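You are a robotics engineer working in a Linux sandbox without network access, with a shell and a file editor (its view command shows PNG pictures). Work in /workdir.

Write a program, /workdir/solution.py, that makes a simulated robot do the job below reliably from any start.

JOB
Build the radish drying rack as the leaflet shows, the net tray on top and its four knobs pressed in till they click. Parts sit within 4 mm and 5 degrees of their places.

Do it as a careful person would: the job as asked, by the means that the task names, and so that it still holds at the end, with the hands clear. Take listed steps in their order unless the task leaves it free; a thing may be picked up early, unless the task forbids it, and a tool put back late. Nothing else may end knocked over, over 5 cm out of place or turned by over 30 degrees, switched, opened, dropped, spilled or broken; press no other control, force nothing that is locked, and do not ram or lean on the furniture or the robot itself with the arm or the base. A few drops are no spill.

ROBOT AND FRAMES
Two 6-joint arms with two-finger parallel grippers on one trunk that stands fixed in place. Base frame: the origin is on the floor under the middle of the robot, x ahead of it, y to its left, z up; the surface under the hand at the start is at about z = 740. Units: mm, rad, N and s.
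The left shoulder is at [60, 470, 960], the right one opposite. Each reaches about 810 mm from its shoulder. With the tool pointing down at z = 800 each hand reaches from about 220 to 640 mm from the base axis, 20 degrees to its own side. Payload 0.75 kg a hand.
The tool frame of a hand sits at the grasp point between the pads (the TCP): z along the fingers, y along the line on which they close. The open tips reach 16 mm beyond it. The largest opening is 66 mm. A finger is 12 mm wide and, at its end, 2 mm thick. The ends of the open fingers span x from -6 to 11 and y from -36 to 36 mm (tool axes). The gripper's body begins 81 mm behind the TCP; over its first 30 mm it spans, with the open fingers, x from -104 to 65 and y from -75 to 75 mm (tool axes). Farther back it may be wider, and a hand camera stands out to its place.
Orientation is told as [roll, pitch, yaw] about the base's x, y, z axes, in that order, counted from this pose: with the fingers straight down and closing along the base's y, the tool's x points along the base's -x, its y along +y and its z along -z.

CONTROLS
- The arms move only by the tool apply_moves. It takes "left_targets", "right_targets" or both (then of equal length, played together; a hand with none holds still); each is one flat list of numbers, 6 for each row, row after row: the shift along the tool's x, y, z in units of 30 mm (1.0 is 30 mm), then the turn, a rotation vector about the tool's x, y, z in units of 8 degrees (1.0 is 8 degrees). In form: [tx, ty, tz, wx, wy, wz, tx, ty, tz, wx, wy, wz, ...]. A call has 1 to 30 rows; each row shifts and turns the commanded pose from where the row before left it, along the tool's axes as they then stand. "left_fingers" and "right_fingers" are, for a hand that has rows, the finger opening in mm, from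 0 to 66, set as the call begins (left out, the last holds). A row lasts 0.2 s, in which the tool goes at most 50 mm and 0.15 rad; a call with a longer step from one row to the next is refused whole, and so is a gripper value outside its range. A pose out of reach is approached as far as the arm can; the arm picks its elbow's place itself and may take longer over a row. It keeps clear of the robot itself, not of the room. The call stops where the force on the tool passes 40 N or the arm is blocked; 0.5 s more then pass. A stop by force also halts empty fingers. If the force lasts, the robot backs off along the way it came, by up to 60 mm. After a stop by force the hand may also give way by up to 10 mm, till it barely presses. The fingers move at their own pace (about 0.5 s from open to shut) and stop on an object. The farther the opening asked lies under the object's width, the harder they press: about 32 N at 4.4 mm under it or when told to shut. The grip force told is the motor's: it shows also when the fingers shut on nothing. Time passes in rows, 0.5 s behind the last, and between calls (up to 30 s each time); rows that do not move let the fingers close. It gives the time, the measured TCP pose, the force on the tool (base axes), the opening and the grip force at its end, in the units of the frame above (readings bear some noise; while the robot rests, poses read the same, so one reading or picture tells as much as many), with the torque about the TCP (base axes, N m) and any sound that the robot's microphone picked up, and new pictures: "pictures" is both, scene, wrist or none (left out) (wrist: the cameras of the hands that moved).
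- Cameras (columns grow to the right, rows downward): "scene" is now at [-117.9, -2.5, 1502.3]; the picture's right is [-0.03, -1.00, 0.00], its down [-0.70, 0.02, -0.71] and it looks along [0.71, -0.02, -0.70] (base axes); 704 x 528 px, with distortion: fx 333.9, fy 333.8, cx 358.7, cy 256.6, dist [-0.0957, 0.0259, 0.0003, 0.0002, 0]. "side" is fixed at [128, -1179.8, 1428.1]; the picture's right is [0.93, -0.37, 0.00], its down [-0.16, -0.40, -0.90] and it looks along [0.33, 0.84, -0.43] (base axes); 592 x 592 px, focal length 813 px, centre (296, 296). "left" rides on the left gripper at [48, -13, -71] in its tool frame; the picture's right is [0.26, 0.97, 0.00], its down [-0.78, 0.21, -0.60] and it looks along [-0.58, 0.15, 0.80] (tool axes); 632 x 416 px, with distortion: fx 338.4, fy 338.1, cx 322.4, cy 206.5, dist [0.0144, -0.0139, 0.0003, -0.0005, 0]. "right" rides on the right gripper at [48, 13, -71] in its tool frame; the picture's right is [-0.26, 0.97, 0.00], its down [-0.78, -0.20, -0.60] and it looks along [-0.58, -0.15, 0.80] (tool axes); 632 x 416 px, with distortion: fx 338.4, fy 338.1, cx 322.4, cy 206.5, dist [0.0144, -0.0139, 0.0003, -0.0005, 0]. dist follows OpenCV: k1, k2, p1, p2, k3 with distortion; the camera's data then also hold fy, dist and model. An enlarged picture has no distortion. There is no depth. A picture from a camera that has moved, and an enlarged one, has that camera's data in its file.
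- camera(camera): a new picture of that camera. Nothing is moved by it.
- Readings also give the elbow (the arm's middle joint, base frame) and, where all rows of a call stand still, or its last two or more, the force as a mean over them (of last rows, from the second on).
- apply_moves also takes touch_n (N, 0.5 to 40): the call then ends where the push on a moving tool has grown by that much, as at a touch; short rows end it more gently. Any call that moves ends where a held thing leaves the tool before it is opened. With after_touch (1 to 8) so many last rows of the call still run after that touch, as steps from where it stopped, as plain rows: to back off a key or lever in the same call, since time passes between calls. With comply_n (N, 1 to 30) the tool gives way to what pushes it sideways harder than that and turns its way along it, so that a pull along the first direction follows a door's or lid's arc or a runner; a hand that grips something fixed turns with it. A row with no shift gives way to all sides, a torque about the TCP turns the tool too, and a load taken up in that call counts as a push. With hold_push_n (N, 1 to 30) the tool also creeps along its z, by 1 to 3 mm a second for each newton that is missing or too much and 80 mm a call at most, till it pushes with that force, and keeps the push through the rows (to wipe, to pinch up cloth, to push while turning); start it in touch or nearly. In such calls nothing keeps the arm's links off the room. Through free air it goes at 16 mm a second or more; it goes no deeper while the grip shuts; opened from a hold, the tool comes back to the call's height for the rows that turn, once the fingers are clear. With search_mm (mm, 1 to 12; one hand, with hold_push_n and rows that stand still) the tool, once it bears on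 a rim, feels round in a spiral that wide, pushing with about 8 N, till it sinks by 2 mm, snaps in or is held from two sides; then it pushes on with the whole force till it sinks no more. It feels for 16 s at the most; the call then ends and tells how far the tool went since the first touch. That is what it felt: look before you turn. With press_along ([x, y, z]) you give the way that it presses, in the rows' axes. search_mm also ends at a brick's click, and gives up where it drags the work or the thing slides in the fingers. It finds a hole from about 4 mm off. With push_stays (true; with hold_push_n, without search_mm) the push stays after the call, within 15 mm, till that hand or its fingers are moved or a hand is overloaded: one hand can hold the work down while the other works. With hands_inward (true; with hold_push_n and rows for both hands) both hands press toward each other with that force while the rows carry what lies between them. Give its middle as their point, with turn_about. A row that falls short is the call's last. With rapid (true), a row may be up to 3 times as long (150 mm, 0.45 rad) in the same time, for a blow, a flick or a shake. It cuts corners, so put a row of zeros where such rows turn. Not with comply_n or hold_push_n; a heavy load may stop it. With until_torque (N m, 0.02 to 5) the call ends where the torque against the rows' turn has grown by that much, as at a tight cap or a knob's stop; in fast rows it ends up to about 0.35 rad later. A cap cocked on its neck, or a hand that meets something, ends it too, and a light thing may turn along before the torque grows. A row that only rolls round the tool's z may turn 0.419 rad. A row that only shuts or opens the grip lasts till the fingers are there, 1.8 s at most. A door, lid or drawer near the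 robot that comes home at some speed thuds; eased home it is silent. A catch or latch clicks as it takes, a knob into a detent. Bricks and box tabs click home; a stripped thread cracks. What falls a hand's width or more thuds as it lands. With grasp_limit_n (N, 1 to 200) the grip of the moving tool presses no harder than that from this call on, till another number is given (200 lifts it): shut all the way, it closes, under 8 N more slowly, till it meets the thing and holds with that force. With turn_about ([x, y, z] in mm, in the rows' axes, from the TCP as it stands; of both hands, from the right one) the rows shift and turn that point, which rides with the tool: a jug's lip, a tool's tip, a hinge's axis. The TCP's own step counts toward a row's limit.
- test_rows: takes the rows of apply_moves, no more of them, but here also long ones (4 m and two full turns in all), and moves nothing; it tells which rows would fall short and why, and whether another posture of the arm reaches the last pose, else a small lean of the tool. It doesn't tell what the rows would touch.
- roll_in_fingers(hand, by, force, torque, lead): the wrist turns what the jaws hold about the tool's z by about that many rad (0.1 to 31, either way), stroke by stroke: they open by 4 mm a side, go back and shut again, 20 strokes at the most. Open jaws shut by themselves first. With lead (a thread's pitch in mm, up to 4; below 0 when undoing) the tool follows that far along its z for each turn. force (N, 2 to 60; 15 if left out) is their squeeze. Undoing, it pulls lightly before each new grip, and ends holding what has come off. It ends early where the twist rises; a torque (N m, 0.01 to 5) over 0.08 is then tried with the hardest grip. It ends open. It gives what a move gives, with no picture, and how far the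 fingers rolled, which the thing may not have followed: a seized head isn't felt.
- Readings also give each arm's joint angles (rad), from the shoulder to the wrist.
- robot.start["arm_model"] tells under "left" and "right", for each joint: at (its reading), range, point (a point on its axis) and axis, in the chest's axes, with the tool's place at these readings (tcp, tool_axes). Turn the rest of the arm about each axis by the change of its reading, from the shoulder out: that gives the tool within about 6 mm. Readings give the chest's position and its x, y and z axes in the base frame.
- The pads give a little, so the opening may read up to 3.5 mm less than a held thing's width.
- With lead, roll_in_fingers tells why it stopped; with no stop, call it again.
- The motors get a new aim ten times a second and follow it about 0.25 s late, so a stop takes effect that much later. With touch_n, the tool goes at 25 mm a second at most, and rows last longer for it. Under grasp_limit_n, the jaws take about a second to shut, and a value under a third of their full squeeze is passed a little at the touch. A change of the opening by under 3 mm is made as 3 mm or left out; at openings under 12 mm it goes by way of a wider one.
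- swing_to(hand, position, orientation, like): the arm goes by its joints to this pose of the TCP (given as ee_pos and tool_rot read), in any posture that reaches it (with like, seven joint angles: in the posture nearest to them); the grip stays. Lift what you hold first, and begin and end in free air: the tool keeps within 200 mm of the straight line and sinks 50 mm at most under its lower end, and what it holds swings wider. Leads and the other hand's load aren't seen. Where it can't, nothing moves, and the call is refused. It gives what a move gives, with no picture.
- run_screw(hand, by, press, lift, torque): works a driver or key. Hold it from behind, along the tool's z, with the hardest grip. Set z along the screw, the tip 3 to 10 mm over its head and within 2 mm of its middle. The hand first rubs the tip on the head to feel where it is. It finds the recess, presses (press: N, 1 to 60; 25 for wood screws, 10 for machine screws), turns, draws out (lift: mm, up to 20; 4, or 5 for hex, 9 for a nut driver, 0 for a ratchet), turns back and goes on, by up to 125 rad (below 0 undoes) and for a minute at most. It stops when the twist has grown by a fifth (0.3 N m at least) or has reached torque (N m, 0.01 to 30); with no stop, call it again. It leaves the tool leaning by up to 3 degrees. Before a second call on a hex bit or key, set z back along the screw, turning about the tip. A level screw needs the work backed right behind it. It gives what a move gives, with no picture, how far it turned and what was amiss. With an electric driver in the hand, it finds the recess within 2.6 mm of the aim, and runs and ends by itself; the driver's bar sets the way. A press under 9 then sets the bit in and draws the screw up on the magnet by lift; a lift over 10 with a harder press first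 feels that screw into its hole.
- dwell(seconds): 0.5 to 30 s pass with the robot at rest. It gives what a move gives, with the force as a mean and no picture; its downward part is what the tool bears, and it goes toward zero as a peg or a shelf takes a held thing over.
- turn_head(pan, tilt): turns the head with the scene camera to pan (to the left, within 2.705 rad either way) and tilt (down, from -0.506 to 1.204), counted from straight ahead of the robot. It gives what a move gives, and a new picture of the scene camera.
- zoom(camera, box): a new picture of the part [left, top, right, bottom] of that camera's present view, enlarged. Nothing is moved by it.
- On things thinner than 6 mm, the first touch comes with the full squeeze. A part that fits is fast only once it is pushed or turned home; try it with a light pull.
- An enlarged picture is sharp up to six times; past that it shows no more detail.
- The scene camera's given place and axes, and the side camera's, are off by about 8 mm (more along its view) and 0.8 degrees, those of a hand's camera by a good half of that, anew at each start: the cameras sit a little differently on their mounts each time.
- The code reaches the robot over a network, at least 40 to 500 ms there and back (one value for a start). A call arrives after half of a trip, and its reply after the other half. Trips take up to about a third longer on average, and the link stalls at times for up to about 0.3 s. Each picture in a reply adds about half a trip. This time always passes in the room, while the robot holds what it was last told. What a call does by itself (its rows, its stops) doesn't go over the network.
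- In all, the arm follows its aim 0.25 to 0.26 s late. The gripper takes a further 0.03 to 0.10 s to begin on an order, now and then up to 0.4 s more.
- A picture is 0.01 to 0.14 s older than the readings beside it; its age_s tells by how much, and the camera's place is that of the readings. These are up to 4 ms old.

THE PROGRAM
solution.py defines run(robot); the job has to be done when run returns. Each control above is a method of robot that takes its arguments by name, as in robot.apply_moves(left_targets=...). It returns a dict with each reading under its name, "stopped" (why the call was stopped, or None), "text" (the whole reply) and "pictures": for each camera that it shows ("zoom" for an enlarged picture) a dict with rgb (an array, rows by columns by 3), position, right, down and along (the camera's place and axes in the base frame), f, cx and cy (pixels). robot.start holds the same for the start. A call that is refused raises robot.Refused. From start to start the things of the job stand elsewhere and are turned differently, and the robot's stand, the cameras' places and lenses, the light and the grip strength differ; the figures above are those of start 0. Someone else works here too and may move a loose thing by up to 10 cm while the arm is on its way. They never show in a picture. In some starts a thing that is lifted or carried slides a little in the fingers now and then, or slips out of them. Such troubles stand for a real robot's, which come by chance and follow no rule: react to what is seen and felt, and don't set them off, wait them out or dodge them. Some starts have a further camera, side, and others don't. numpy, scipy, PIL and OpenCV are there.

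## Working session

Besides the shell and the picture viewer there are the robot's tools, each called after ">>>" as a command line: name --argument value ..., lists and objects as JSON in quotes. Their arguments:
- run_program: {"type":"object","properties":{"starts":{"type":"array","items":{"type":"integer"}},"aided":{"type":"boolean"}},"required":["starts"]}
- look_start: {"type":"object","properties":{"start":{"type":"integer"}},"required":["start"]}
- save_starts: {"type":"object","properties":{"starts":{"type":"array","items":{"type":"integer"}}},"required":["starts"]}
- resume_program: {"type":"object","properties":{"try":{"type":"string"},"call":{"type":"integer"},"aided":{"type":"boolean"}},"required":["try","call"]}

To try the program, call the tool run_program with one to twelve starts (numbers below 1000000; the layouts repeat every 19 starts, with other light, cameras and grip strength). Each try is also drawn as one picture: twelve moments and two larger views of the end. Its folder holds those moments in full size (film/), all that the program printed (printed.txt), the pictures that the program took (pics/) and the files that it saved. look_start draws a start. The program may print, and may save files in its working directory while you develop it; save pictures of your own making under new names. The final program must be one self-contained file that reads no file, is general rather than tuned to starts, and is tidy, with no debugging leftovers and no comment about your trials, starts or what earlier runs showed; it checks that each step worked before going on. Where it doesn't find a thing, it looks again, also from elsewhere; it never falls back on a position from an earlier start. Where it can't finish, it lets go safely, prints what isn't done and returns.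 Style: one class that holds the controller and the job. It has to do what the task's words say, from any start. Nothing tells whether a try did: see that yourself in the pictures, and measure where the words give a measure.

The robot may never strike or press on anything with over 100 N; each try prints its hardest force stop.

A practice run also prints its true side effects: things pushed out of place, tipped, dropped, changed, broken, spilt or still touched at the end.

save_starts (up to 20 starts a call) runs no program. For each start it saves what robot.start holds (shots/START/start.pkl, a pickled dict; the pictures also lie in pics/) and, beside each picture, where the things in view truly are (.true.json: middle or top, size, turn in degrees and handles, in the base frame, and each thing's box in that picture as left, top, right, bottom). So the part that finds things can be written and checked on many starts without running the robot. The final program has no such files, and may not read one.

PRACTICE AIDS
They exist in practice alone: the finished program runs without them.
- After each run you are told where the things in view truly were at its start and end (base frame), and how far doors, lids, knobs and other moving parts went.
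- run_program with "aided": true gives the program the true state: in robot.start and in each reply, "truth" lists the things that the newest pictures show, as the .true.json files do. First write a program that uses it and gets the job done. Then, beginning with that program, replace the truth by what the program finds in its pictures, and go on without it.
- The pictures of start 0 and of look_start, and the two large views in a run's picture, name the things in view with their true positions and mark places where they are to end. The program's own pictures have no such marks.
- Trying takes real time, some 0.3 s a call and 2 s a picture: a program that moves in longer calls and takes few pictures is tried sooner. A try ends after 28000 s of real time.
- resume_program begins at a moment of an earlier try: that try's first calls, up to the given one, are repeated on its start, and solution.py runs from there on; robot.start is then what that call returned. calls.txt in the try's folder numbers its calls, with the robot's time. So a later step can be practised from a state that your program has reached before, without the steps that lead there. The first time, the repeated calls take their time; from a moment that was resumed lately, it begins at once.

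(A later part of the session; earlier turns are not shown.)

```bash
cd /workdir && cat src/0_head.py src/a_geometry.py src/b_shapes.py src/e_arms.py
```

```text
"""Builds the radish drying rack: drip tray, posts, slatted tray, posts, net tray, knobs.

The parts are found by fitting their shapes to the edges in the pictures. Lengths are in mm,
angles in rad unless a name or a note says degrees.
"""

import contextlib
import itertools
from types import SimpleNamespace

import cv2
import numpy as np
from scipy.optimize import least_squares
from scipy.spatial import ConvexHull, KDTree
from scipy.spatial.transform import Rotation

TABLE_Z = 740.0


# ---------------------------------------------------------------- poses

UP = np.array([0.0, 0.0, 1.0])
TOOL_DOWN = np.diag([-1.0, 1.0, -1.0])


def pose(place=(0, 0, 0), turn=None):
    """A 4 x 4 pose from a place and a rotation matrix."""
    T = np.eye(4)
    T[:3, 3] = place
    if turn is not None:
        T[:3, :3] = turn
    return T


def inverse(T):
    return pose(-T[:3, :3].T @ T[:3, 3], T[:3, :3].T)


def carry(T, points):
    """Points of the frame T, told in the frame that T is told in."""
    return np.asarray(points, float) @ T[:3, :3].T + T[:3, 3]


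def rotation(vector):
    return cv2.Rodrigues(np.asarray(vector, float))[0]


def rotation_vector(R):
    return Rotation.from_matrix(R).as_rotvec()


def about_z(angle):
    c, s = np.cos(angle), np.sin(angle)
    return np.array([[c, -s, 0], [s, c, 0], [0, 0, 1]])


def about_y(angle):
    c, s = np.cos(angle), np.sin(angle)
    return np.array([[c, 0, s], [0, 1, 0], [-s, 0, c]])


def twist(step):
    """The pose for a shift and a rotation vector."""
    return pose(step[:3], rotation(step[3:]))


def untwist(T):
    return np.r_[T[:3, 3], rotation_vector(T[:3, :3])]


def shifted(T, by):
    return pose(T[:3, 3] + by, T[:3, :3])


def unit(v):
    return v / np.maximum(np.linalg.norm(v, axis=-1, keepdims=True), 1e-9)


def wrap(angle):
    return (angle + np.pi) % (2 * np.pi) - np.pi


def bearing(v):
    return np.arctan2(v[1], v[0])


def angle_between(a, b):
    """In degrees."""
    return np.degrees(np.arccos(np.clip(unit(a) @ unit(b), -1, 1)))


def spread(shift, turn):
    """Six standard deviations from millimetres and degrees (one number or three each)."""
    return np.r_[np.ones(3) * shift, np.radians(np.ones(3) * turn)] + 1e-6


def frame(T, parent=None, shape=None, **more):
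    """A node of the scene, equal only to itself: a pose in its parent's frame, and perhaps a shape."""
    return SimpleNamespace(identity=object(), T=T, parent=parent, shape=shape, **more)


def world(node):
    return node.T if node.parent is None else world(node.parent) @ node.T


def lineage(node):
    return [] if node is None else [node] + lineage(node.parent)


def family(nodes, elder):
    """Of these nodes, the elder and all that it bears."""
    return [node for node in nodes if elder in lineage(node)]


def place_of(node):
    return world(node)[:3, 3]


def attach(node, parent):
    """Hangs a node on another parent without moving it."""
    T = world(node)
    node.parent, node.T = parent, T if parent is None else inverse(world(parent)) @ T


# ---------------------------------------------------------------- shapes

TABLE, BAMBOO, BROWN, BOARD, HOLE, METAL, NET, RED, DARK, ROOM = range(10)
COLOURS = np.array([(95, 118, 135), (175, 140, 85), (135, 90, 60), (88, 60, 48), (42, 24, 14),
                    (160, 160, 158), (55, 115, 70), (155, 40, 35), (36, 36, 36), (165, 162, 152)], float)


def lathe(profile, x=0.0, y=0.0):
    """Bands of a turned solid; the profile's (radius, z, material) run upward along its outside."""
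    return [(x, y, r0, z0, r1, z1, m) for (r0, z0, m), (r1, z1, _) in zip(profile, profile[1:])]


def hull(corners, material):
    """A convex solid: its face planes, its edges and its material."""
    corners = np.array(corners, float)
    solid = ConvexHull(corners)
    planes, edges = solid.equations, []
    for face, neighbours in enumerate(solid.neighbors):
        for k, other in enumerate(neighbours):
            if other > face and planes[face, :3] @ planes[other, :3] < 0.99:
                edges.append(corners[np.delete(solid.simplices[face], k)])
    return np.unique(planes.round(6), axis=0), np.array(edges), material


def block(xs, ys, zs, material):
    return hull(list(itertools.product(xs, ys, zs)), material)


def shape(bands=(), hulls=(), hidden=(), fine=()):
    """A shape of turned bands and convex solids; hidden solids give no edges, fine ones only from near by."""
    bands = np.array(bands, float).reshape(-1, 7)
    rings = np.unique(np.r_[bands[:, :4], bands[:, [0, 1, 4, 5]]], axis=0)
    rings = rings[rings[:, 2] > 0]
    solids = [*hulls, *hidden, *fine]
    rim = np.c_[rings[:, 2], rings[:, 2], 0 * rings[:, 2]]
    extent = np.concatenate([rings[:, [0, 1, 3]] - rim, rings[:, [0, 1, 3]] + rim]
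                            + [edges.reshape(-1, 3) for _, edges, _ in solids])
    lines, details = (np.concatenate([np.zeros((0, 2, 3))] + [solid[1] for solid in some]) for some in (hulls, fine))
    return SimpleNamespace(bands=bands, rings=rings, lines=lines, details=details, solids=solids,
                           low=extent.min(0), high=extent.max(0))


def cast_shape(form, origin, rays):
    """Distance, material and normal where unit rays from origin first meet a shape."""
    count = len(rays)
    reach, material, normal = np.full(count, np.inf), np.zeros(count, int), np.zeros((count, 3))
    every = np.arange(count)

    def take(t, m, n):
        nearer = t < reach
        reach[nearer], material[nearer], normal[nearer] = t[nearer], m[nearer], n[nearer]

    if len(form.bands):
        x, y, r0, z0, r1, z1, kind = form.bands.T
        ox, oy, oz = origin[0] - x, origin[1] - y, origin[2] - z0
        dx, dy, dz = rays[:, :1], rays[:, 1:2], rays[:, 2:]
        flat = z0 == z1
        slope = (r1 - r0) / np.where(flat, 1, z1 - z0)
        radius = r0 + slope * oz
        a = dx * dx + dy * dy - (slope * dz) ** 2
        b = ox * dx + oy * dy - radius * slope * dz
        root = np.sqrt(b * b - a * (ox * ox + oy * oy - radius ** 2))
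        t = np.where(flat, -oz / dz, (-b - np.sign(z1 - z0) * root) / a)
        px, py = ox + t * dx, oy + t * dy
        r = np.hypot(px, py)
        share = np.where(flat, (r - r0) / (r1 - r0), (oz + t * dz) / (z1 - z0))
        t = np.where((t > 0) & (share >= 0) & (share <= 1), t, np.inf)
        k = t.argmin(1)
        out = (z1 - z0)[k] / r[every, k]
        take(t[every, k], kind[k].astype(int),
             unit(np.c_[px[every, k] * out, py[every, k] * out, (r0 - r1)[k]]))
    for planes, _, kind in form.solids:
        rate = rays @ planes[:, :3].T
        t = -(planes[:, :3] @ origin + planes[:, 3]) / rate
        entries = np.where(rate < 0, t, -np.inf)
        k = entries.argmax(1)
        entry = entries[every, k]
        hit = (entry > 0) & (entry < np.where(rate > 0, t, np.inf).min(1))
        take(np.where(hit, entry, np.inf), np.full(count, kind), planes[k, :3])
    return reach, material, normal


def cast(things, origin, rays):
    """As cast_shape for a whole scene on the table; also tells which thing is met (-1: none)."""
    with np.errstate(all="ignore"):
        reach = np.where(rays[:, 2] < 0, (TABLE_Z - 3 - origin[2]) / rays[:, 2], 1e6)
        material, normal = np.full(len(rays), TABLE), np.tile(UP, (len(rays), 1))
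        owner = np.full(len(rays), -1)
        for number, thing in enumerate(things):
            T, form = world(thing), thing.shape
            start, local = carry(inverse(T), origin), rays @ T[:3, :3]
            a, b = (form.low - 0.1 - start) / local, (form.high + 0.1 - start) / local
            near = np.flatnonzero(np.maximum(np.minimum(a, b).max(1), 0) < np.maximum(a, b).min(1))
            if len(near):
                t, m, n = cast_shape(form, start, local[near])
                nearer = t < np.where(owner[near] < 0, np.inf, reach[near])
                k = near[nearer]
                reach[k], material[k], owner[k] = t[nearer], m[nearer], number
                normal[k] = n[nearer] @ T[:3, :3].T
    return reach, material, normal, owner


def outline(form, eye, pitch):
    """Points and tangents along a shape's edges and silhouettes, pitch radians apart for the eye."""
    x, y, r0, z0, r1, z1, _ = form.bands[form.bands[:, 3] < form.bands[:, 5]].T
    ex, ey = eye[0] - x, eye[1] - y
    cosine = (r0 + (r1 - r0) / (z1 - z0) * (eye[2] - z0)) / np.maximum(np.hypot(ex, ey), 1e-6)
    lines = [form.lines, form.details] if np.linalg.norm(eye) < 350 else [form.lines]
    for side in (1, -1):
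        phi = np.arctan2(ey, ex) + side * np.arccos(np.clip(cosine, -1, 1))
        ends = [np.c_[x + r * np.cos(phi), y + r * np.sin(phi), z] for r, z in ((r0, z0), (r1, z1))]
        lines.append(np.stack(ends, 1)[np.abs(cosine) < 1])
    points, tangents = [np.zeros((0, 3))], [np.zeros((0, 3))]
    for a, b in np.concatenate(lines):
        count = int(round(np.linalg.norm(b - a) / (pitch * np.linalg.norm((a + b) / 2 - eye))))
        points.append(a + np.outer((np.arange(count) + 0.5) / max(count, 1), b - a))
        tangents.append(np.tile(unit(b - a), (count, 1)))
    for x, y, r, z in form.rings:
        count = max(6, int(3 * np.pi * r / (pitch * np.linalg.norm(eye - (x, y, z)))))
        phi = (np.arange(count) + 0.3) * 2 * np.pi / count
        points.append(np.c_[x + r * np.cos(phi), y + r * np.sin(phi), np.full(count, z)])
        tangents.append(np.c_[-np.sin(phi), np.cos(phi), np.zeros(count)])
    return np.concatenate(points), np.concatenate(tangents)


# ---------------------------------------------------------------- arms and hands

UPPER_ARM, UPPER_BEND, FOREARM, HAND_LENGTH = 305.86, 0.196, 300.0, 199.8
JOINT_LOW = np.array([-1.9, -1.5, 0.6, -2.6, 0.22, -2.98])
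JOINT_HIGH = np.array([1.9, 1.22, 2.95, 2.6, 2.12, 2.98])
FRICTION = np.array([1.5, 4.5, 6.0, 2.0, 2.0, 2.0]) / 1000  # how far an aim runs ahead of its joint, unloaded
STIFFNESS = np.array([230, 230, 230, 45, 45, 45]) * 1e3  # N mm per rad
LINK_WEIGHTS = np.array([10.9, 11.0, 5.15])  # N, as if at the elbow, the wrist and the TCP
EASY_LOAD = 13.2e3  # N mm; with an eighth more the shoulder can no longer lift
SHIFT_GRID = np.array(list(itertools.product(range(-4, 5), repeat=3)), float)
ERROR_SPREAD = np.r_[np.full(6, 0.05), spread(12, 1.2), spread(1, 0.3)]
MOUNTS = {"left": (48, -12.7, -70, -0.544, -0.4181, 1.2642),
          "right": (48, 12.7, -70, -0.4479, -0.5822, 1.7592)}
HAND_BODY = [block((-28, 28), (-75, 75), (-115, -78), DARK), block((-112, 0), (-32, 32), (-160, -86), DARK),
             hull([(x, y, z) for x, z in ((25, -70), (57, -66), (66, -78), (25, -115)) for y in (-26, 26)], DARK),
             block((-38, 38), (-45, 45), (-225, -110), DARK)]


def finger_shape(side):
    blade = [(x, y, 16.2) for x in (-1.55, 8.36) for y in (0, 2)]
    blade += [(x, y, -39.7) for x, y in ((21.1, 5.46), (19.67, 26.3), (-21.43, 5.46), (-20.43, 26.3))]
    knuckle = [(x, y, z) for y in (5.5, 30)
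               for x, z in ((19.6, -36.7), (28.6, -45.7), (32.6, -53.7), (29.6, -65), (-22.4, -39.7), (-30.4, -65))]
    return shape([], [hull(np.multiply(blade, (1, side, 1)), DARK)], [hull(np.multiply(knuckle, (1, side, 1)), DARK)])


def make_arm(name):
    """An arm: its joints as read (q) and as commanded (aim), its errors, and the nodes of its hand."""
    side = 1 if name == "left" else -1
    hand = frame(np.eye(4))
    return SimpleNamespace(
        name=name, side=side, shoulder=np.array([60.0, 470 * side, 960]), hand=hand, held=None,
        q=None, aim=None, way=np.zeros(6), sag=np.zeros(6), width=66.0, force=np.zeros(3),
        errors=np.zeros(18), slack=np.eye(4), sightings=[], camera=frame(twist(np.array(MOUNTS[name])), hand),
        body=frame(np.eye(4), hand, shape(hidden=HAND_BODY), kind="hand"),
        fingers=[frame(np.eye(4), hand, finger_shape(s), kind="finger") for s in (-1, 1)])


def elbow_and_wrist(q):
    upper, fore = q[1] + UPPER_BEND, q[1] + q[2]
    elbow = UPPER_ARM * np.array([np.sin(upper), 0, np.cos(upper)])
    return np.array([elbow, elbow + FOREARM * np.array([np.sin(fore), 0, np.cos(fore)])]) @ about_z(q[0]).T


def forward(q):
    """The tool's pose, seen from the shoulder."""
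    R = about_z(q[0]) @ about_y(q[1] + q[2]) @ about_z(q[3]) @ about_y(q[4]) @ about_z(q[5])
    return pose(elbow_and_wrist(q)[1] + HAND_LENGTH * R[:, 2], R)


def backward(T):
    """The joints for a tool pose seen from the shoulder, elbow up; None if it lies too far."""
    wrist = T[:3, 3] - HAND_LENGTH * T[:3, 2]
    out, span = np.hypot(*wrist[:2]), np.linalg.norm(wrist)
    cosine = (UPPER_ARM ** 2 + span ** 2 - FOREARM ** 2) / (2 * UPPER_ARM * span)
    if cosine > 1:
        return None
    upper = np.arctan2(out, wrist[2]) - np.arccos(cosine)
    fore = np.arctan2(out - UPPER_ARM * np.sin(upper), wrist[2] - UPPER_ARM * np.cos(upper))
    M = (about_z(bearing(wrist)) @ about_y(fore)).T @ T[:3, :3]
    return np.array([bearing(wrist), upper - UPPER_BEND, fore - upper + UPPER_BEND, np.arctan2(M[1, 2], M[0, 2]),
                     np.arccos(np.clip(M[2, 2], -1, 1)), np.arctan2(M[2, 1], -M[2, 0])])


def jacobian(q):
    """How the tool shifts and turns, in base axes, with each joint."""
    T = forward(q)
    moved = [forward(q + step) for step in 1e-5 * np.eye(6)]
    return 1e5 * np.array([np.r_[M[:3, 3] - T[:3, 3], rotation_vector(M[:3, :3] @ T[:3, :3].T)] for M in moved]).T


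def modelled_pose(arm, q, errors):
    """Where the hand truly is at these readings, given the errors of the joints, the base and the tool."""
    return shifted(twist(errors[6:12]) @ forward(q + errors[:6]) @ twist(errors[12:]), arm.shoulder)


def hand_pose(arm, q):
    return modelled_pose(arm, q, arm.errors) @ arm.slack


def joints_for(arm, T, margin=0.0):
    """The readings that truly put the hand at T; None if they lie beyond the limits less a margin."""
    errors = arm.errors
    q = backward(inverse(twist(errors[6:12])) @ shifted(T, -arm.shoulder) @ inverse(twist(errors[12:]) @ arm.slack))
    if q is None:
        return None
    q = wrap(q - errors[:6])
    return q if np.all((q > JOINT_LOW + margin) & (q < JOINT_HIGH - margin)) else None


def learn_errors(arm):
    """Fits the arm's errors to the poses in which its camera has seen the hand."""
    def misses(x):
        return np.concatenate([untwist(inverse(modelled_pose(arm, q, x * ERROR_SPREAD)) @ T) / doubt
                               for q, T, doubt in arm.sightings] + [x])

    arm.errors = least_squares(misses, arm.errors / ERROR_SPREAD, loss="soft_l1", f_scale=2.5, max_nfev=12).x * ERROR_SPREAD


def shoulder_load(q, load):
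    """The torque on the shoulder from the weight of the arm, and of a load that has its pose in the hand."""
    T, outward = forward(q), about_z(q[0])[:, 0]
    torque = LINK_WEIGHTS @ np.vstack([elbow_and_wrist(q), T[:3, 3]]) @ outward
    return torque + (WEIGHTS[load.kind] * carry(T, load.T[:3, 3]) @ outward if load else 0)


def friction(arm, q):
    """The joints' friction at q; the shoulder's grows with its load."""
    return FRICTION + (0, 0.26 * shoulder_load(q, arm.held) / STIFFNESS[1], 0, 0, 0, 0)


def aim_for(arm, q):
    """The aims that bring the joints to q, on the way that they are going."""
    return q + FRICTION + friction(arm, q) * (arm.way - 1) + arm.sag


def give_way(way, step, band):
    """What joints do when their aims step: how far they move, and how far they then pull against their friction."""
    strain = way * band + step
    return strain - np.clip(strain, -band, band), np.clip(strain / band, -1, 1)


def shift_for(arm, q, way, point, goal, height_weight, caution):
    """The shift of the command that brings a point of the hand nearest to goal, whichever joints stick.

    The more caution, the less the shift differs from the way to goal itself.
    """
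    here = carry(hand_pose(arm, q), point)
    motion = 1e5 * np.array([carry(hand_pose(arm, q + step), point) - here for step in 1e-5 * np.eye(6)])
    steps = np.linalg.inv(jacobian(q))[:, :3].T
    best = miss = goal - here
    bands = np.outer((0.75, 1.25), friction(arm, q))
    for size in (4.5, 1.2, 0.3):
        shifts = best + size * SHIFT_GRID
        cost = (caution * (shifts - miss) ** 2).sum(1)
        for band in bands:
            cost += (((give_way(way, shifts @ steps, band)[0] @ motion - miss) * (1, 1, height_weight)) ** 2).sum(1)
        best = shifts[cost.argmin()]
    return best


def leaning(heading, tilt, roll=0.0):
    """A tool that points down and leans its tips toward heading, the camera behind them; degrees of tilt and roll."""
    return about_z(heading) @ about_y(np.pi - np.radians(tilt)) @ about_z(np.radians(roll))


def rows_between(aims):
    """The rows of apply_moves that take the commanded pose through these joint aims."""
    poses = [forward(aim) for aim in aims]
    steps = [untwist(inverse(A) @ B) for A, B in zip(poses, poses[1:])]
    return np.array(steps) / np.r_[np.full(3, 30), np.full(3, np.radians(8))]


def joint_line(start, end, step=38.0, eased=True):
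    """Joint vectors from start (left out) to end, with the tool going step mm a row at most."""
    A, B = forward(start), forward(end)
    length = max(np.abs(end - start)[:3].max() * 400, np.linalg.norm(B[:3, 3] - A[:3, 3]))
    count = int(max(length / step, np.abs(end - start).max() / 0.12)) + 1
    while True:
        share = np.arange(count + 1) / count
        share = 0.2 * share + 0.4 * (1 - np.cos(np.pi * share)) if eased else share
        path = start + np.outer(share, end - start)
        rows = rows_between(path)
        excess = max(np.linalg.norm(rows[:, :3], axis=1).max() * 30 / step, np.linalg.norm(rows[:, 3:], axis=1).max() / 0.88)
        if excess <= 1:
            return list(path[1:])
        count = int(count * excess) + 1
```

```bash
cd /workdir && cat src/f_room.py src/g_plans.py
```

```text
# ---------------------------------------------------------------- room to move

SAFE_GAP = 25.0
PLATFORM = np.array([(x, y, z) for y in range(-700, 701, 14)
                     for x, z in ((190, 790), (190, 820), (190, 850), (160, 850), (130, 850), (100, 850))], float)


def obstacles(things, fence):
    """Points that the arms keep clear of."""
    return np.concatenate([PLATFORM, fence, skins(things)])


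def fence_round(cells):
    """Points that wall in these cells of the plan, as far as they lie at the back of the table."""
    rim = PLAN[cells & grown(~cells, CELL) & (PLAN[..., 0] > 600)][::3]
    return np.concatenate([np.c_[rim, np.full(len(rim), TABLE_Z + height)] for height in range(10, 280, 24)])


def clearance(arm, q, points, width, load=None, low=False):
    """The least gap between the arm at q, with its load, and the points or the table; if low, the tips may near that."""
    T = hand_pose(arm, q)
    solids = [(solid, T) for solid in HAND_BODY]
    for side, finger in zip((-1, 1), arm.fingers):
        solids += [(solid, T @ pose((0, side * width / 2, 0))) for solid in finger.shape.solids]
    gaps = [carry(P, edges)[..., 2].min() - TABLE_Z for (_, edges, _), P in solids]
    if low:
        gaps[len(HAND_BODY):] = [13 + 3.3 * gap for gap in gaps[len(HAND_BODY):]]
    if load is not None:
        solids.append((BOXES[load.kind], T @ load.T))
        gaps.append(carry(T @ load.T, SKINS[load.kind])[:, 2].min() - TABLE_Z)
    elbow, wrist = arm.shoulder + elbow_and_wrist(q)
    along = ((points - elbow) @ (wrist - elbow) / FOREARM ** 2).clip(0, 1)
    gaps.append(np.linalg.norm(points - elbow - np.outer(along, wrist - elbow), axis=1).min() - 45)
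    points = points[np.linalg.norm(points - T[:3, 3], axis=1) < 280]
    if len(points):
        for (planes, _, _), P in solids:
            normals = planes[:, :3] @ P[:3, :3].T
            gaps.append((normals @ points.T + (planes[:, 3] - normals @ P[:3, 3])[:, None]).max(0).min())
    return min(gaps)


def raised(arm, q, level, pull):
    """The joints for the same hand, lifted to a level and drawn toward the shoulder, further if need be."""
    T = hand_pose(arm, q)
    inward = unit((arm.shoulder - T[:3, 3]) * (1, 1, 0))
    for more in range(0, 200, 30):
        found = joints_for(arm, shifted(T, max(0, level - T[2, 3]) * UP + (pull + more) * inward))
        if found is not None:
            return found
    return q


def route(arm, goal, points):
    """A path of joint vectors to goal, as low and direct as the points allow; None if all would touch."""
    def gap(q):
        return clearance(arm, q, points, arm.width, arm.held)

    ends = [(hand_pose(arm, q)[:3, 3], gap(q)) for q in (arm.q, goal)]
    low = min(place[2] for place, _ in ends)
    detours = sorted(itertools.product(range(0, 361, 40), (0, 70, 140)), key=lambda d: d[0] + 1.3 * d[1])
    best, best_lack = None, 0.7 * SAFE_GAP
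    for lift, pull in detours:
        stops = [arm.q] + [raised(arm, q, low + lift, pull) for q in (arm.q, goal)] + [goal]
        lack = 0.0
        for q in (q for a, b in zip(stops, stops[1:]) for q in joint_line(a, b, 22, eased=False)):
            place = hand_pose(arm, q)[:3, 3]
            wanted = min([SAFE_GAP] + [free + 0.2 * np.linalg.norm(place - end) - 3 for end, free in ends])
            found = gap(q)
            lack = max(lack, SAFE_GAP * (wanted - found) / max(wanted, 4.0))
            if lack >= best_lack:
                break
        if lack < best_lack:
            best, best_lack = stops, lack
        if lack <= 0:
            break
    if best is None:
        return None
    return [q for a, b in zip(best, best[1:]) if np.abs(a - b).max() > 1e-4 for q in joint_line(a, b)] + [goal]


# ---------------------------------------------------------------- grips and plans

BACK_OFF, HOVER = 45.0, 24.0
SPINS = [pose(turn=about_z(angle)) for angle in np.radians(np.arange(0, 360, 15))]
TCP, FINGERTIP = np.zeros(3), np.array([6, 0, 16.2])
FAIR_COST = 5.0
DICE = np.random.default_rng(0)


def alike(kind, T):
    """The poses in which a part looks as it does at T."""
    return [T @ spin for spin in (SPINS[::12] if kind in TRAYS else SPINS)]


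def pinch(place, heading, tilt, room):
    """The hand that pinches at place and reaches no farther than room below it; tilt in degrees."""
    R = leaning(heading, tilt)
    corner = max(-R[2, 0] * (x - 1.5) for x in (-5, 9))
    return pose(place, R) @ pose((-1.5, 0, -max(2.0, 16.2 + (room - corner) / R[2, 2])))


def opening_for(load):
    """How wide the fingers open round a load that has its pose in the hand."""
    if load.kind in TRAYS:
        return 28.0
    return min(66.0, 2 * np.abs(carry(load.T, SKINS[load.kind])[:, 1]).max() + (19 if load.kind == "post" else 13))


def grasps(thing, makeshift):
    """Ways to take a thing where it is: for each, its cost and the hand poses that give the same hold.

    Makeshift ways pinch a knob askew; they serve only to lay it elsewhere.
    """
    T, kind = world(thing), thing.kind
    if kind in TRAYS:
        walls = [((x, 68 * s, WALL_TOP), 0, (x / 40) ** 2) for s in (-1, 1) for x in (0, -30, 30, -60, 60)]
        walls += [((110 * s, y, WALL_TOP), np.pi / 2, 0.6 + (y / 40) ** 2) for s in (-1, 1) for y in (0, -30, 30)]
        return [(cost + abs(tilt) / 40, [T @ pinch(place, heading + flip, tilt, WALL_TOP - FLOOR_TOP - 3)])
                for place, heading, cost in walls for flip in (0, np.pi) for tilt in (0, 12, -12, 24, -24, 36, -33, 44)]
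    if is_lying(thing):
        ways = [(0, 9.5 if kind == "knob" else 36, tilt) for tilt in (-38, -33, -25, -12, 0, 12, 25, 33, 39, 45, 50, 54)]
        if kind == "knob" and makeshift:
            ways += [(skew, 9.5 if abs(skew) < 60 else 3.7, tilt)
                     for skew in range(-75, 91, 15) if skew for tilt in (0, 25, 39, 45, 50)]
        return [(FAIR_COST * (skew != 0),
                 [pinch(carry(T, middle * UP), bearing(T[:, 2]) + np.radians(skew) + flip, tilt, WIDTHS[kind] / 2 - 2.2)])
                for skew, middle, tilt in ways for flip in (0, np.pi)]
    height = 9.5 if kind == "knob" else 42
    T = T if T[2, 2] > 0 else T @ pose(KNOB_HEAD * UP, TOOL_DOWN)
    return [(abs(tilt - 20) / 40, [T @ spin @ pinch(height * UP, 0, tilt, height - 2.2) for spin in SPINS])
            for tilt in (0, 10, 18, 26, 34, 42, 50, -20, -35)]


def posture_cost(q):
    room = np.minimum(q - JOINT_LOW, JOINT_HIGH - q)
    return (0.06 / (room + 0.04)).sum() + 0.3 * abs(q[3]) + 0.05 * abs(q[5])


def best_station(arm, poses, points, load, whim=0.0):
    """Of the hand poses for taking or leaving a load, the cheapest that can be come to and left: (cost, pose).

    With some whim it is not always the same one.
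    """
    reachable, opening = [], opening_for(load) if load else 0
    for T in poses:
        if T[2, 2] > 0.25 or np.linalg.norm(T[:3, 3] - arm.shoulder) > 800:
            continue
        joints = []
        for P in (T, shifted(T, HOVER * UP), T @ pose(-BACK_OFF * UP)):
            joints.append(joints_for(arm, P, 0.035))
            if joints[-1] is None:
                break
        else:
            strain = max(0.0, (shoulder_load(joints[0], load) - EASY_LOAD) / 700) ** 2
            glare = 4 * max(0.0, (T @ arm.camera.T)[2, 2] + 0.25)  # a camera that looks upward sees little
            reachable.append((max(map(posture_cost, joints)) + strain + glare + whim * DICE.random(), T, joints))
    best = (np.inf, None)
    for cost, T, (at, above, behind) in sorted(reachable, key=lambda r: r[0]):
        if cost >= best[0]:
            break
        gap = clearance(arm, at, points, opening, low=True)
        if gap > 3:
            gap = min(gap, clearance(arm, behind, points, opening), clearance(arm, above, points, opening) + 3)
        if gap > 3:
            best = min(best, (cost + max(0.0, 12 / gap - 0.6), T), key=lambda b: b[0])
    return best


def best_leaving(arm, kind, hold, goal, points, whim=0.0):
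    """The cheapest hand pose for leaving a part at goal, given its pose in the hand: (cost, pose)."""
    return best_station(arm, [T @ inverse(hold) for T in alike(kind, goal)], points, part(kind, hold), whim)


def takings(arms, thing, points, makeshift=False):
    """The ways to take a thing that are open among these points, each with cost, arm and hold; the cheapest first."""
    holders = [arm for arm in arms if arm.held is thing]
    ways = [SimpleNamespace(cost=0.0, thing=thing, arm=arm, hold=thing.T) for arm in holders]
    for (cost, poses), arm in itertools.product([] if holders else grasps(thing, makeshift), arms):
        more, T = best_station(arm, poses, points, part(thing.kind, inverse(poses[0]) @ world(thing)))
        if T is not None:
            ways.append(SimpleNamespace(cost=cost + more, thing=thing, arm=arm, hold=inverse(T) @ world(thing)))
    return sorted(ways, key=lambda way: way.cost)


def best_move(ways, goal, points, whim=0.0):
    """Of the ways to take a thing, the cheapest for leaving it at goal; with some whim, not always the same one."""
    best = SimpleNamespace(cost=np.inf)
    for way in ways:
        cost = way.cost + whim * DICE.random()
        if cost < best.cost:
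            cost += best_leaving(way.arm, way.thing.kind, way.hold, goal, points)[0]
        if cost < best.cost:
            best = SimpleNamespace(**vars(way) | {"cost": cost})
    return best


def gap_around(T, points):
    """How far the points stay, seen from above, from a tray at T."""
    beyond = np.abs(carry(inverse(T), points)[:, :2]) - SHAPES[TRAYS[0]].high[:2]
    return np.linalg.norm(beyond.clip(0), axis=1).min(initial=1000)


def sweep(start, goal, step):
    """The poses of a tray that slides from start to goal by the shorter turn, step mm apart at its corners."""
    turn = wrap(2 * (bearing(goal[:, 0]) - bearing(start[:, 0]))) / 2
    shift = goal[:3, 3] - start[:3, 3]
    count = int((np.linalg.norm(shift) + 130 * abs(turn)) / step) + 2
    return [pose(start[:3, 3] + share * shift, about_z(share * turn) @ start[:3, :3]) for share in np.linspace(0, 1, count)]


def in_the_way(poses, points, gap):
    """Whether a tray that goes through these poses comes nearer to the points than gap, and than it starts."""
    gaps = [gap_around(T, points) for T in poses]
    return min(gaps) < min(gap, gaps[0] - 0.5) or gaps[-1] < gap


def best_slide(ways, goal, points):
    """Of the ways to take a tray, the cheapest for sliding it to goal."""
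    best = SimpleNamespace(cost=np.inf)
    for way in ways:
        cost = way.cost
        for T in sweep(world(way.thing), goal, 50)[:0:-1]:
            if cost < best.cost:
                more = best_station(way.arm, [T @ inverse(way.hold)], points, part(way.thing.kind, way.hold))[0]
                cost = max(cost, way.cost + more)
        if cost < best.cost:
            best = SimpleNamespace(**vars(way) | {"cost": cost})
    return best


def site_cost(arms, T, points):
    """How awkward it is to build the rack at T among these points."""
    corners, gap = carry(T, CORNERS), gap_around(T, points)
    reach = np.min([np.linalg.norm((corners - arm.shoulder)[:, :2], axis=1) for arm in arms], axis=0).max()
    if gap < 8 or reach > 690:
        return np.inf
    return max(0, reach - 590) / 25 + max(0, 390 - corners[:, 0].min()) / 30 + max(0, 70 / gap - 1.5)


def building_costs(arms, T, ways, points):
    """The costs of bringing each tray, given the ways to take it, and each knob to a rack at T."""
    built = rack(T, len(TRAYS))
    for kind in TRAYS[::-1]:
        level = built.index(of_kind(built, kind)[0])
        if kind in ways:
            bring = best_move if level else best_slide
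            yield bring(ways[kind], world(built[level]), np.r_[points, skins(built[:level])]).cost
    hold = inverse(pinch(9.5 * UP, 0, 65, 9))
    for corner in CORNERS:
        goal = world(built[-1]) @ pose(corner)
        yield min(best_leaving(arm, "knob", hold, goal, np.r_[points, skins(built)])[0] for arm in arms)


def same_stand(A, B):
    """Whether trays at these poses stand alike."""
    return np.abs(np.sort(carry(A, CORNERS), 0) - np.sort(carry(B, CORNERS), 0)).max() < 15


def ordered_corners(tray):
    """A tray's corners, the two on the left first and of each two the far one first."""
    corners = sorted(CORNERS, key=lambda corner: -carry(world(tray), corner)[1])
    return [corner for two in (corners[:2], corners[2:]) for corner in sorted(two, key=lambda c: -carry(world(tray), c)[0])]
```

```bash
cd /workdir && cat src/d_parts.py src/dd_search.py
```

```text
# ---------------------------------------------------------------- the kit

TRAY_HEIGHT, POST_BODY, PEG = 32.0, 58.0, 12.0
TIER = TRAY_HEIGHT + POST_BODY
WALL_TOP, FLOOR_TOP = 27.1, 7.7
POST_RADIUS, KNOB_RADIUS, KNOB_HEAD = 9.47, 11.65, 19.15
CORNERS = [np.array([x, y, TRAY_HEIGHT]) for x in (-110, 110) for y in (-68, 68)]
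HOLES = [np.array([x, 0, 16.0]) for x in range(-120, 121, 48)]
FLOORS = {"drip tray": METAL, "slatted tray": BAMBOO, "net tray": NET}
TRAYS = list(FLOORS)
COUNTS = {"post": 8, "knob": 4, "board": 2} | dict.fromkeys(TRAYS, 1)
WIDTHS = {"post": 2 * POST_RADIUS, "knob": 2 * KNOB_RADIUS} | dict.fromkeys(TRAYS, 8.0)
WEIGHTS = {"post": 0.15, "knob": 0.1} | dict.fromkeys(TRAYS, 2.0)  # N; the table bears the rest of the drip tray
LOWER_PEG = [(0, -11.8, BAMBOO), (4.7, -11.8, BAMBOO), (5.9, -10.6, BAMBOO)]


def tray_shape(floor):
    bush = [(0, 0, BROWN), (13.42, 0, BROWN), (13.42, 31.8, BROWN), (7.7, 31.8, BROWN),
            (6.15, 30.5, HOLE), (6.15, 18.8, HOLE), (0, 18.8, HOLE)]
    walls = [block((-101, 101), (y - 4, y + 4), (4.1, WALL_TOP), BAMBOO) for y in (-68, 68)]
    walls += [block((x - 4, x + 4), (-59, 59), (4.1, WALL_TOP), BAMBOO) for x in (-110, 110)]
    bands = [band for x, y, _ in CORNERS for band in lathe(bush, x, y)]
    if floor != BAMBOO:
        return shape(bands, walls + [block((-106, 106), (-64, 64), (4, FLOOR_TOP), floor)])
    slats = [block((x - 5.9, x + 5.9), (-64, 64), (4.85, FLOOR_TOP), floor) for x in 17.63 * np.arange(-5, 6)]
    return shape(bands, walls, fine=slats)


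def post_shape():
    half = LOWER_PEG + [(5.9, 0, BAMBOO), (POST_RADIUS, 0, BAMBOO)]
    return shape(lathe(half + [(r, POST_BODY - z, m) for r, z, m in half[::-1]]))


def knob_shape():
    head = [(5.9, 0), (10.9, 0), (KNOB_RADIUS, 3.6), (KNOB_RADIUS, 14.15), (9.05, KNOB_HEAD), (0, KNOB_HEAD)]
    return shape(lathe(LOWER_PEG + [(r, z, RED) for r, z in head]))


def board_shape():
    holes = [band for x, _, z in HOLES for band in lathe([(6.43, z + 0.05, HOLE), (0, z + 0.05, HOLE)], x)]
    return shape(holes, [block((-142, 142), (-20, 20), (0, 16), BOARD)])


def skin(form, pitch=7.0):
    """Points spread over a shape's edges and round faces."""
    points = [np.linspace(a, b, int(np.linalg.norm(b - a) / pitch) + 2) for a, b in [*form.lines, *form.details]]
    for x, y, r0, z0, r1, z1, _ in form.bands:
        for r, z in np.linspace((r0, z0), (r1, z1), int(abs(z1 - z0) / pitch) + 2):
            phi = np.linspace(0, 2 * np.pi, int(r) + 2)
            points.append(np.c_[x + r * np.cos(phi), y + r * np.sin(phi), np.full(len(phi), z)])
    points = np.concatenate(points)
    points = points[np.argsort(-points[:, 2], kind="stable")]
    return points[np.unique(np.round(points / 5), axis=0, return_index=True)[1]]


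SHAPES = {kind: tray_shape(floor) for kind, floor in FLOORS.items()}
SHAPES.update({"post": post_shape(), "knob": knob_shape(), "board": board_shape()})
SKINS = {kind: skin(form) for kind, form in SHAPES.items()}
BOXES = {kind: block(*zip(form.low, form.high), DARK) for kind, form in SHAPES.items()}


def part(kind, T, parent=None):
    """A part; trays and boards have their origin underneath, posts and knobs above the lower peg."""
    return frame(T, parent, SHAPES[kind], kind=kind)


def of_kind(things, *kinds):
    return [thing for thing in things if thing.kind in kinds]


def skins(things):
    return np.concatenate([np.zeros((0, 3))] + [carry(world(thing), SKINS[thing.kind]) for thing in things])


def foot(thing):
    """The point of a part that meets its seat first."""
    return np.zeros(3) if thing.kind in TRAYS else -PEG * UP


def fastener(tray):
    """The kind of part that goes into a tray's corners."""
    return "knob" if tray.kind == TRAYS[-1] else "post"


def rack(T, tiers):
    """The parts of a rack that stands at T and is built up to so many trays, the top one last."""
    things = [part(TRAYS[0], T)]
    for kind in TRAYS[1:tiers]:
        below = things[-1]
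        things += [part("post", pose(corner), below) for corner in CORNERS] + [part(kind, pose(TIER * UP), below)]
    return things


def laid(place, heading):
    """The pose of a post or knob that lies with its top toward heading."""
    return pose(place, about_z(heading) @ about_y(np.pi / 2))


def resting_poses(kind, spot):
    """Poses in which a part lies at a spot on the table."""
    if kind in TRAYS:
        return [pose(spot, about_z(turn)) for turn in np.radians((90, 45, 135, 0))]
    return [laid(spot + WIDTHS[kind] / 2 * UP, heading) for heading in np.radians((180, 90, -90, 0))]


def set_down(kind, T):
    """The pose T, raised or lowered till the part touches the table."""
    return shifted(T, (TABLE_Z - carry(T, SKINS[kind])[:, 2].min()) * UP)


def top_tray(things, base):
    return max(of_kind(family(things, base), *TRAYS), key=lambda tray: TRAYS.index(tray.kind))


def standing_in(things, tray, corner):
    """The post or knob in a tray's corner, or None."""
    return next((t for t in things if t.parent is tray and np.linalg.norm(t.T[:3, 3] - corner) < 10), None)


def in_socket(T, socket):
    """The pose of a post whose top is as at T, and whose lower peg is in a socket."""
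    top = carry(T, POST_BODY * UP)
    turn = rotation(np.cross(T[:3, 2], unit(top - carry(socket, -PEG / 2 * UP))))
    return pose(top, turn) @ shifted(T, -top)


def is_lying(thing):
    return abs(world(thing)[2, 2]) < 0.7


def leeway(thing, shift, turn):
    """The spread of a thing that may have shifted and turned on what it rests on."""
    return spread((0, shift, shift), (4 * turn, 0, 0)) if is_lying(thing) else spread((shift, shift, 0), (0, 0, turn))


# ---------------------------------------------------------------- finding the parts

CELL = 4.0
PLAN = np.stack(np.meshgrid(np.arange(170, 960, CELL), np.arange(-800, 801, CELL), indexing="ij"), -1)
MIDDLE = (np.abs(PLAN[..., 0] - 520) < 240) & (np.abs(PLAN[..., 1]) < 520)
LOOKS = np.array([(0, 0, 0), (-0.1, 0.35, 0.5), (-0.25, 0.46, 0.42), (-0.3, 0.42, 0.28), (-0.6, 0.5, 0.45),
                  (0.05, 0.17, 0.12), (-0.15, -0.41, 0.46), (-0.25, 1.0, 0.16), (-0.55, 0.17, 0.12)], np.float32)
LOOK_SPREAD = np.array([0.25, 0.11, 0.1], np.float32)
WOOD = [BAMBOO, BROWN, BOARD, HOLE]


def plan_pixels(view, height):
    """Where the cells of the plan, at a height above the table, lie in a view."""
    return project(view, np.dstack([PLAN, np.full(PLAN.shape[:2], TABLE_Z + height)]))


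def balance(view):
    """Adds to a view its tints, told against the table's."""
    looks, pixels = tint(cv2.GaussianBlur(view.rgb, (0, 0), 0.8)), plan_pixels(view, 0)
    middle = sample(looks, pixels)[MIDDLE & inside(view, pixels)]
    bluer = middle[:, 1:].sum(1) <= np.percentile(middle[:, 1:].sum(1), 50)
    view.looks = looks - np.median(middle[bluer], axis=0)
    return view


def materials_at(view, pixels):
    """For each of an array of pixels, the share in which it looks like each material."""
    gaps = (((sample(view.looks, pixels)[:, :, None] - LOOKS) / LOOK_SPREAD) ** 2).sum(-1)
    shares = np.exp((gaps.min(-1, keepdims=True) - gaps) / 2)
    return shares / shares.sum(-1, keepdims=True) * inside(view, pixels)[..., None]


def table_cells(view):
    """The cells of the plan that show the bare table, and all that lie on the table."""
    bare = materials_at(view, plan_pixels(view, 0))[..., TABLE] > 0.5
    _, patches = cv2.connectedComponents(grown(~grown(~bare, 10), 10).astype(np.uint8))
    top = np.isin(patches, patches[MIDDLE]) & (patches > 0)
    rim = cv2.convexHull(np.argwhere(top)[:, ::-1].astype(np.int32))
    return bare, cv2.fillConvexPoly(np.zeros(top.shape, np.uint8), rim, 1) > 0


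def grown(mask, by, cell=CELL):
    return cv2.distanceTransform((~mask).astype(np.uint8), cv2.DIST_L2, 3) <= by / cell


def covered(view, things, height):
    """The cells of the plan that these things cover in the view."""
    rays = sight_rays(view, plan_pixels(view, height).reshape(-1, 2))
    return (cast(things, place_of(view.camera), rays)[3] >= 0).reshape(PLAN.shape[:2])


def clutter(view, things, bare):
    """The cells of the plan that show something large besides the table and these things."""
    return grown(~grown(bare | covered(view, things, 0), 28), 28)


def material_plan(view, things, height):
    """The materials' shares at a height above the table, apart from these things."""
    return materials_at(view, plan_pixels(view, height)) * ~covered(view, things, height)[..., None]


def best_outline(layers, table):
    """The pose on the table that best fits a pattern of rectangular bands, each (plan, outer, inner half sizes)."""
    cells = np.stack(np.meshgrid(*[CELL * np.arange(-46, 47)] * 2, indexing="ij"), -1)
    best = (-np.inf, None)
    for angle in np.radians(np.arange(-90, 90, 5)):
        local, score = np.abs(cells @ about_z(angle)[:2, :2]), 10.0 * table
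        for plan, outer, inner in layers:
            band = (np.all(local < outer, -1) & ~np.all(local < inner, -1)).astype(np.float32)
            score += cv2.filter2D(plan.astype(np.float32), -1, band / band.sum(), borderType=cv2.BORDER_CONSTANT)
        place = PLAN.reshape(-1, 2)[score.argmax()]
        best = max(best, (score.max(), pose((*place, TABLE_Z), about_z(angle))), key=lambda b: b[0])
    return best[1]


def seek_tray(view, things, table, kind, height):
    """The likeliest pose on the table above which this tray stands at a height."""
    plan = material_plan(view, things, height + 22)
    wood = plan[..., [BAMBOO, BROWN]].sum(-1)
    floor = plan[..., {METAL: [METAL, DARK], BAMBOO: WOOD, NET: [NET]}[FLOORS[kind]]].sum(-1)
    return best_outline([(wood, (115, 73), (105, 63)), (floor, (92, 50), 0), (-0.4 * wood, (148, 106), (138, 96))], table)


def seek_board(view, things, table):
    plan = material_plan(view, things, 16)
    wood = plan[..., WOOD].sum(-1) - 0.5 * plan[..., BAMBOO]
    return best_outline([(wood, (142, 19), 0), (0.5 * (plan[..., TABLE] - wood), (168, 46), (156, 34))], table)


def likeliest(view, things, guesses):
    """Of guesses, each a list of things, the one that makes the scene most like the view."""
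    extent = project(view, skins(sum(guesses, [])))
    low, high = extent.min(0).clip(0, view.size), extent.max(0).clip(0, view.size) + 1
    step = max(1.5, np.sqrt(np.prod(high - low) / 6000))
    pixels = np.mgrid[low[0]:high[0]:step, low[1]:high[1]:step].reshape(2, -1).T
    eye, rays = place_of(view.camera), sight_rays(view, pixels)
    seen = sample(view.looks, pixels[None])[0]
    depth, behind, _, _ = cast(things, eye, rays)
    misses = []
    for guess in guesses:
        reach, material, _, owner = cast(guess, eye, rays)
        material = np.where((owner >= 0) & (reach < depth + 3), material, behind)
        misses.append(np.minimum((((seen - LOOKS[material]) / LOOK_SPREAD) ** 2).sum(1), 16).sum())
    return guesses[int(np.argmin(misses))]


def borne_out(view, things, guess):
    """Draws a guess, whose first thing bears the others, onto the view; tells whether its edges are there."""
    groups, _ = fit([view], things + guess, [(guess[0], leeway(guess[0], 6, 3))], wanted=guess)
    share, count = agreement(groups)
    return share > 0.55 and count > 8


def sharpest(view, things, guesses):
    """Of guesses, each a list of things that are well placed, the one with which most edges are found."""
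    scores = []
    for guess in guesses:
        groups = visible_edges(view, things + guess, things + guess, 3)
        for group in groups:
            find_edges(group, 2)
        share, count = agreement(groups, within=1.8)
        scores.append((share - 0.45) * count)
    return guesses[int(np.argmax(scores))]


def occupants(view, things, holder, kind, seats, choose):
    """The posts or knobs that stand in a holder's seats; choose tells which of some guesses is best."""
    guesses = [part(kind, pose(seat), holder) for seat in seats]
    present = list(guesses)
    for guess in sorted(guesses, key=lambda g: -place_of(g)[0]) * 2:
        present = [other for other in present if other is not guess]
        present += choose(view, things + present, [[], [guess]])
    return present


def find_trays(view, table, kinds):
    """The trays of these kinds: stacked on their posts as far as the rack is built, or loose."""
    things = []
    for tier, kind in reversed(list(enumerate(TRAYS))):
        if kind not in kinds or of_kind(things, kind):
            continue
        guesses = [[part(kind, seek_tray(view, things, table, kind, 0))]]
        if tier:
            guesses.append(rack(seek_tray(view, things, table, kind, tier * TIER), tier + 1))
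        guesses = [guess for guess in guesses if borne_out(view, things, guess)]
        if guesses:
            things += likeliest(view, things, guesses)
    return things


def find_board(view, things, table):
    """One more peg board with its posts, or nothing."""
    T, guesses = seek_board(view, things, table), [[]]
    for shift in (0, -48, 48):
        board = part("board", T @ pose((shift, 0, 0)))
        guess = [board] + occupants(view, things + [board], board, "post", HOLES, likeliest)
        if borne_out(view, things, guess):
            guesses.append([board] + occupants(view, things + [board], board, "post", HOLES, likeliest))
    return likeliest(view, things, guesses) if guesses[1:] else []


def find_kit(view, table, kinds):
    """The trays of these kinds and the boards, with the posts and knobs that stand in them."""
    things = find_trays(view, table, kinds)
    for _ in range(COUNTS["board"]):
        things += find_board(view, things, table)
    for base in of_kind(things, TRAYS[0]):
        top = top_tray(things, base)
        things += occupants(view, things, top, fastener(top), CORNERS, sharpest)
    return things


def strange_patches(view, things, materials, least):
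    """Rays to the patches of these materials, over least mm², that the things do not account for; largest first."""
    eye = place_of(view.camera)
    step = 3.0 * view.f / (1.3 * (eye[2] - TABLE_Z))
    pixels = np.mgrid[0:view.size[0]:step, 0:view.size[1]:step].T
    expected = cast(things, eye, sight_rays(view, pixels.reshape(-1, 2)))[1].reshape(pixels.shape[:2])
    strange = materials_at(view, pixels)[..., materials].sum(-1) > 0.6
    strange &= ~grown(np.isin(expected, materials), 4.5, 3.0)
    _, _, stats, centres = cv2.connectedComponentsWithStats(strange.astype(np.uint8))
    areas = 9 * stats[:, cv2.CC_STAT_AREA]
    return sight_rays(view, step * centres[[k for k in np.argsort(-areas) if k and least < areas[k] < 25 * least]])


def find_stray(view, things, table, kind):
    """One more post or knob that lies on the table, a tray or a board, or nothing."""
    materials, middle, least = ([RED], 7.0, 90) if kind == "knob" else (WOOD, POST_BODY / 2, 250)
    eye, radius = place_of(view.camera), WIDTHS[kind] / 2
    levels = {0, 16} | {round(place_of(tray)[2] - TABLE_Z + FLOOR_TOP) for tray in of_kind(things, *TRAYS)}
    for ray in strange_patches(view, things, materials, least):
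        guesses = [[]]
        for level in levels:
            place = eye + ray * (TABLE_Z + level + radius - eye[2]) / ray[2]
            below = cast(things, place, unit(np.array([(0.3, 0.2, -1), (-0.3, -0.2, -1), (0.2, -0.3, -1)])))[0].min()
            if np.abs(PLAN[table] - place[:2]).max(1).min() < CELL and below < 1.07 * radius + 5:
                guesses += [[part(kind, laid(place, heading) @ pose((0, 0, -middle)))]
                            for heading in np.radians(np.arange(0, 360, 20))]
                if kind == "knob":
                    guesses.append([part(kind, pose(place + (KNOB_HEAD - radius) * UP, TOOL_DOWN))])
        found = likeliest(view, things, guesses) if guesses[1:] else []
        if found and borne_out(view, things, found):
            return found
    return []
```

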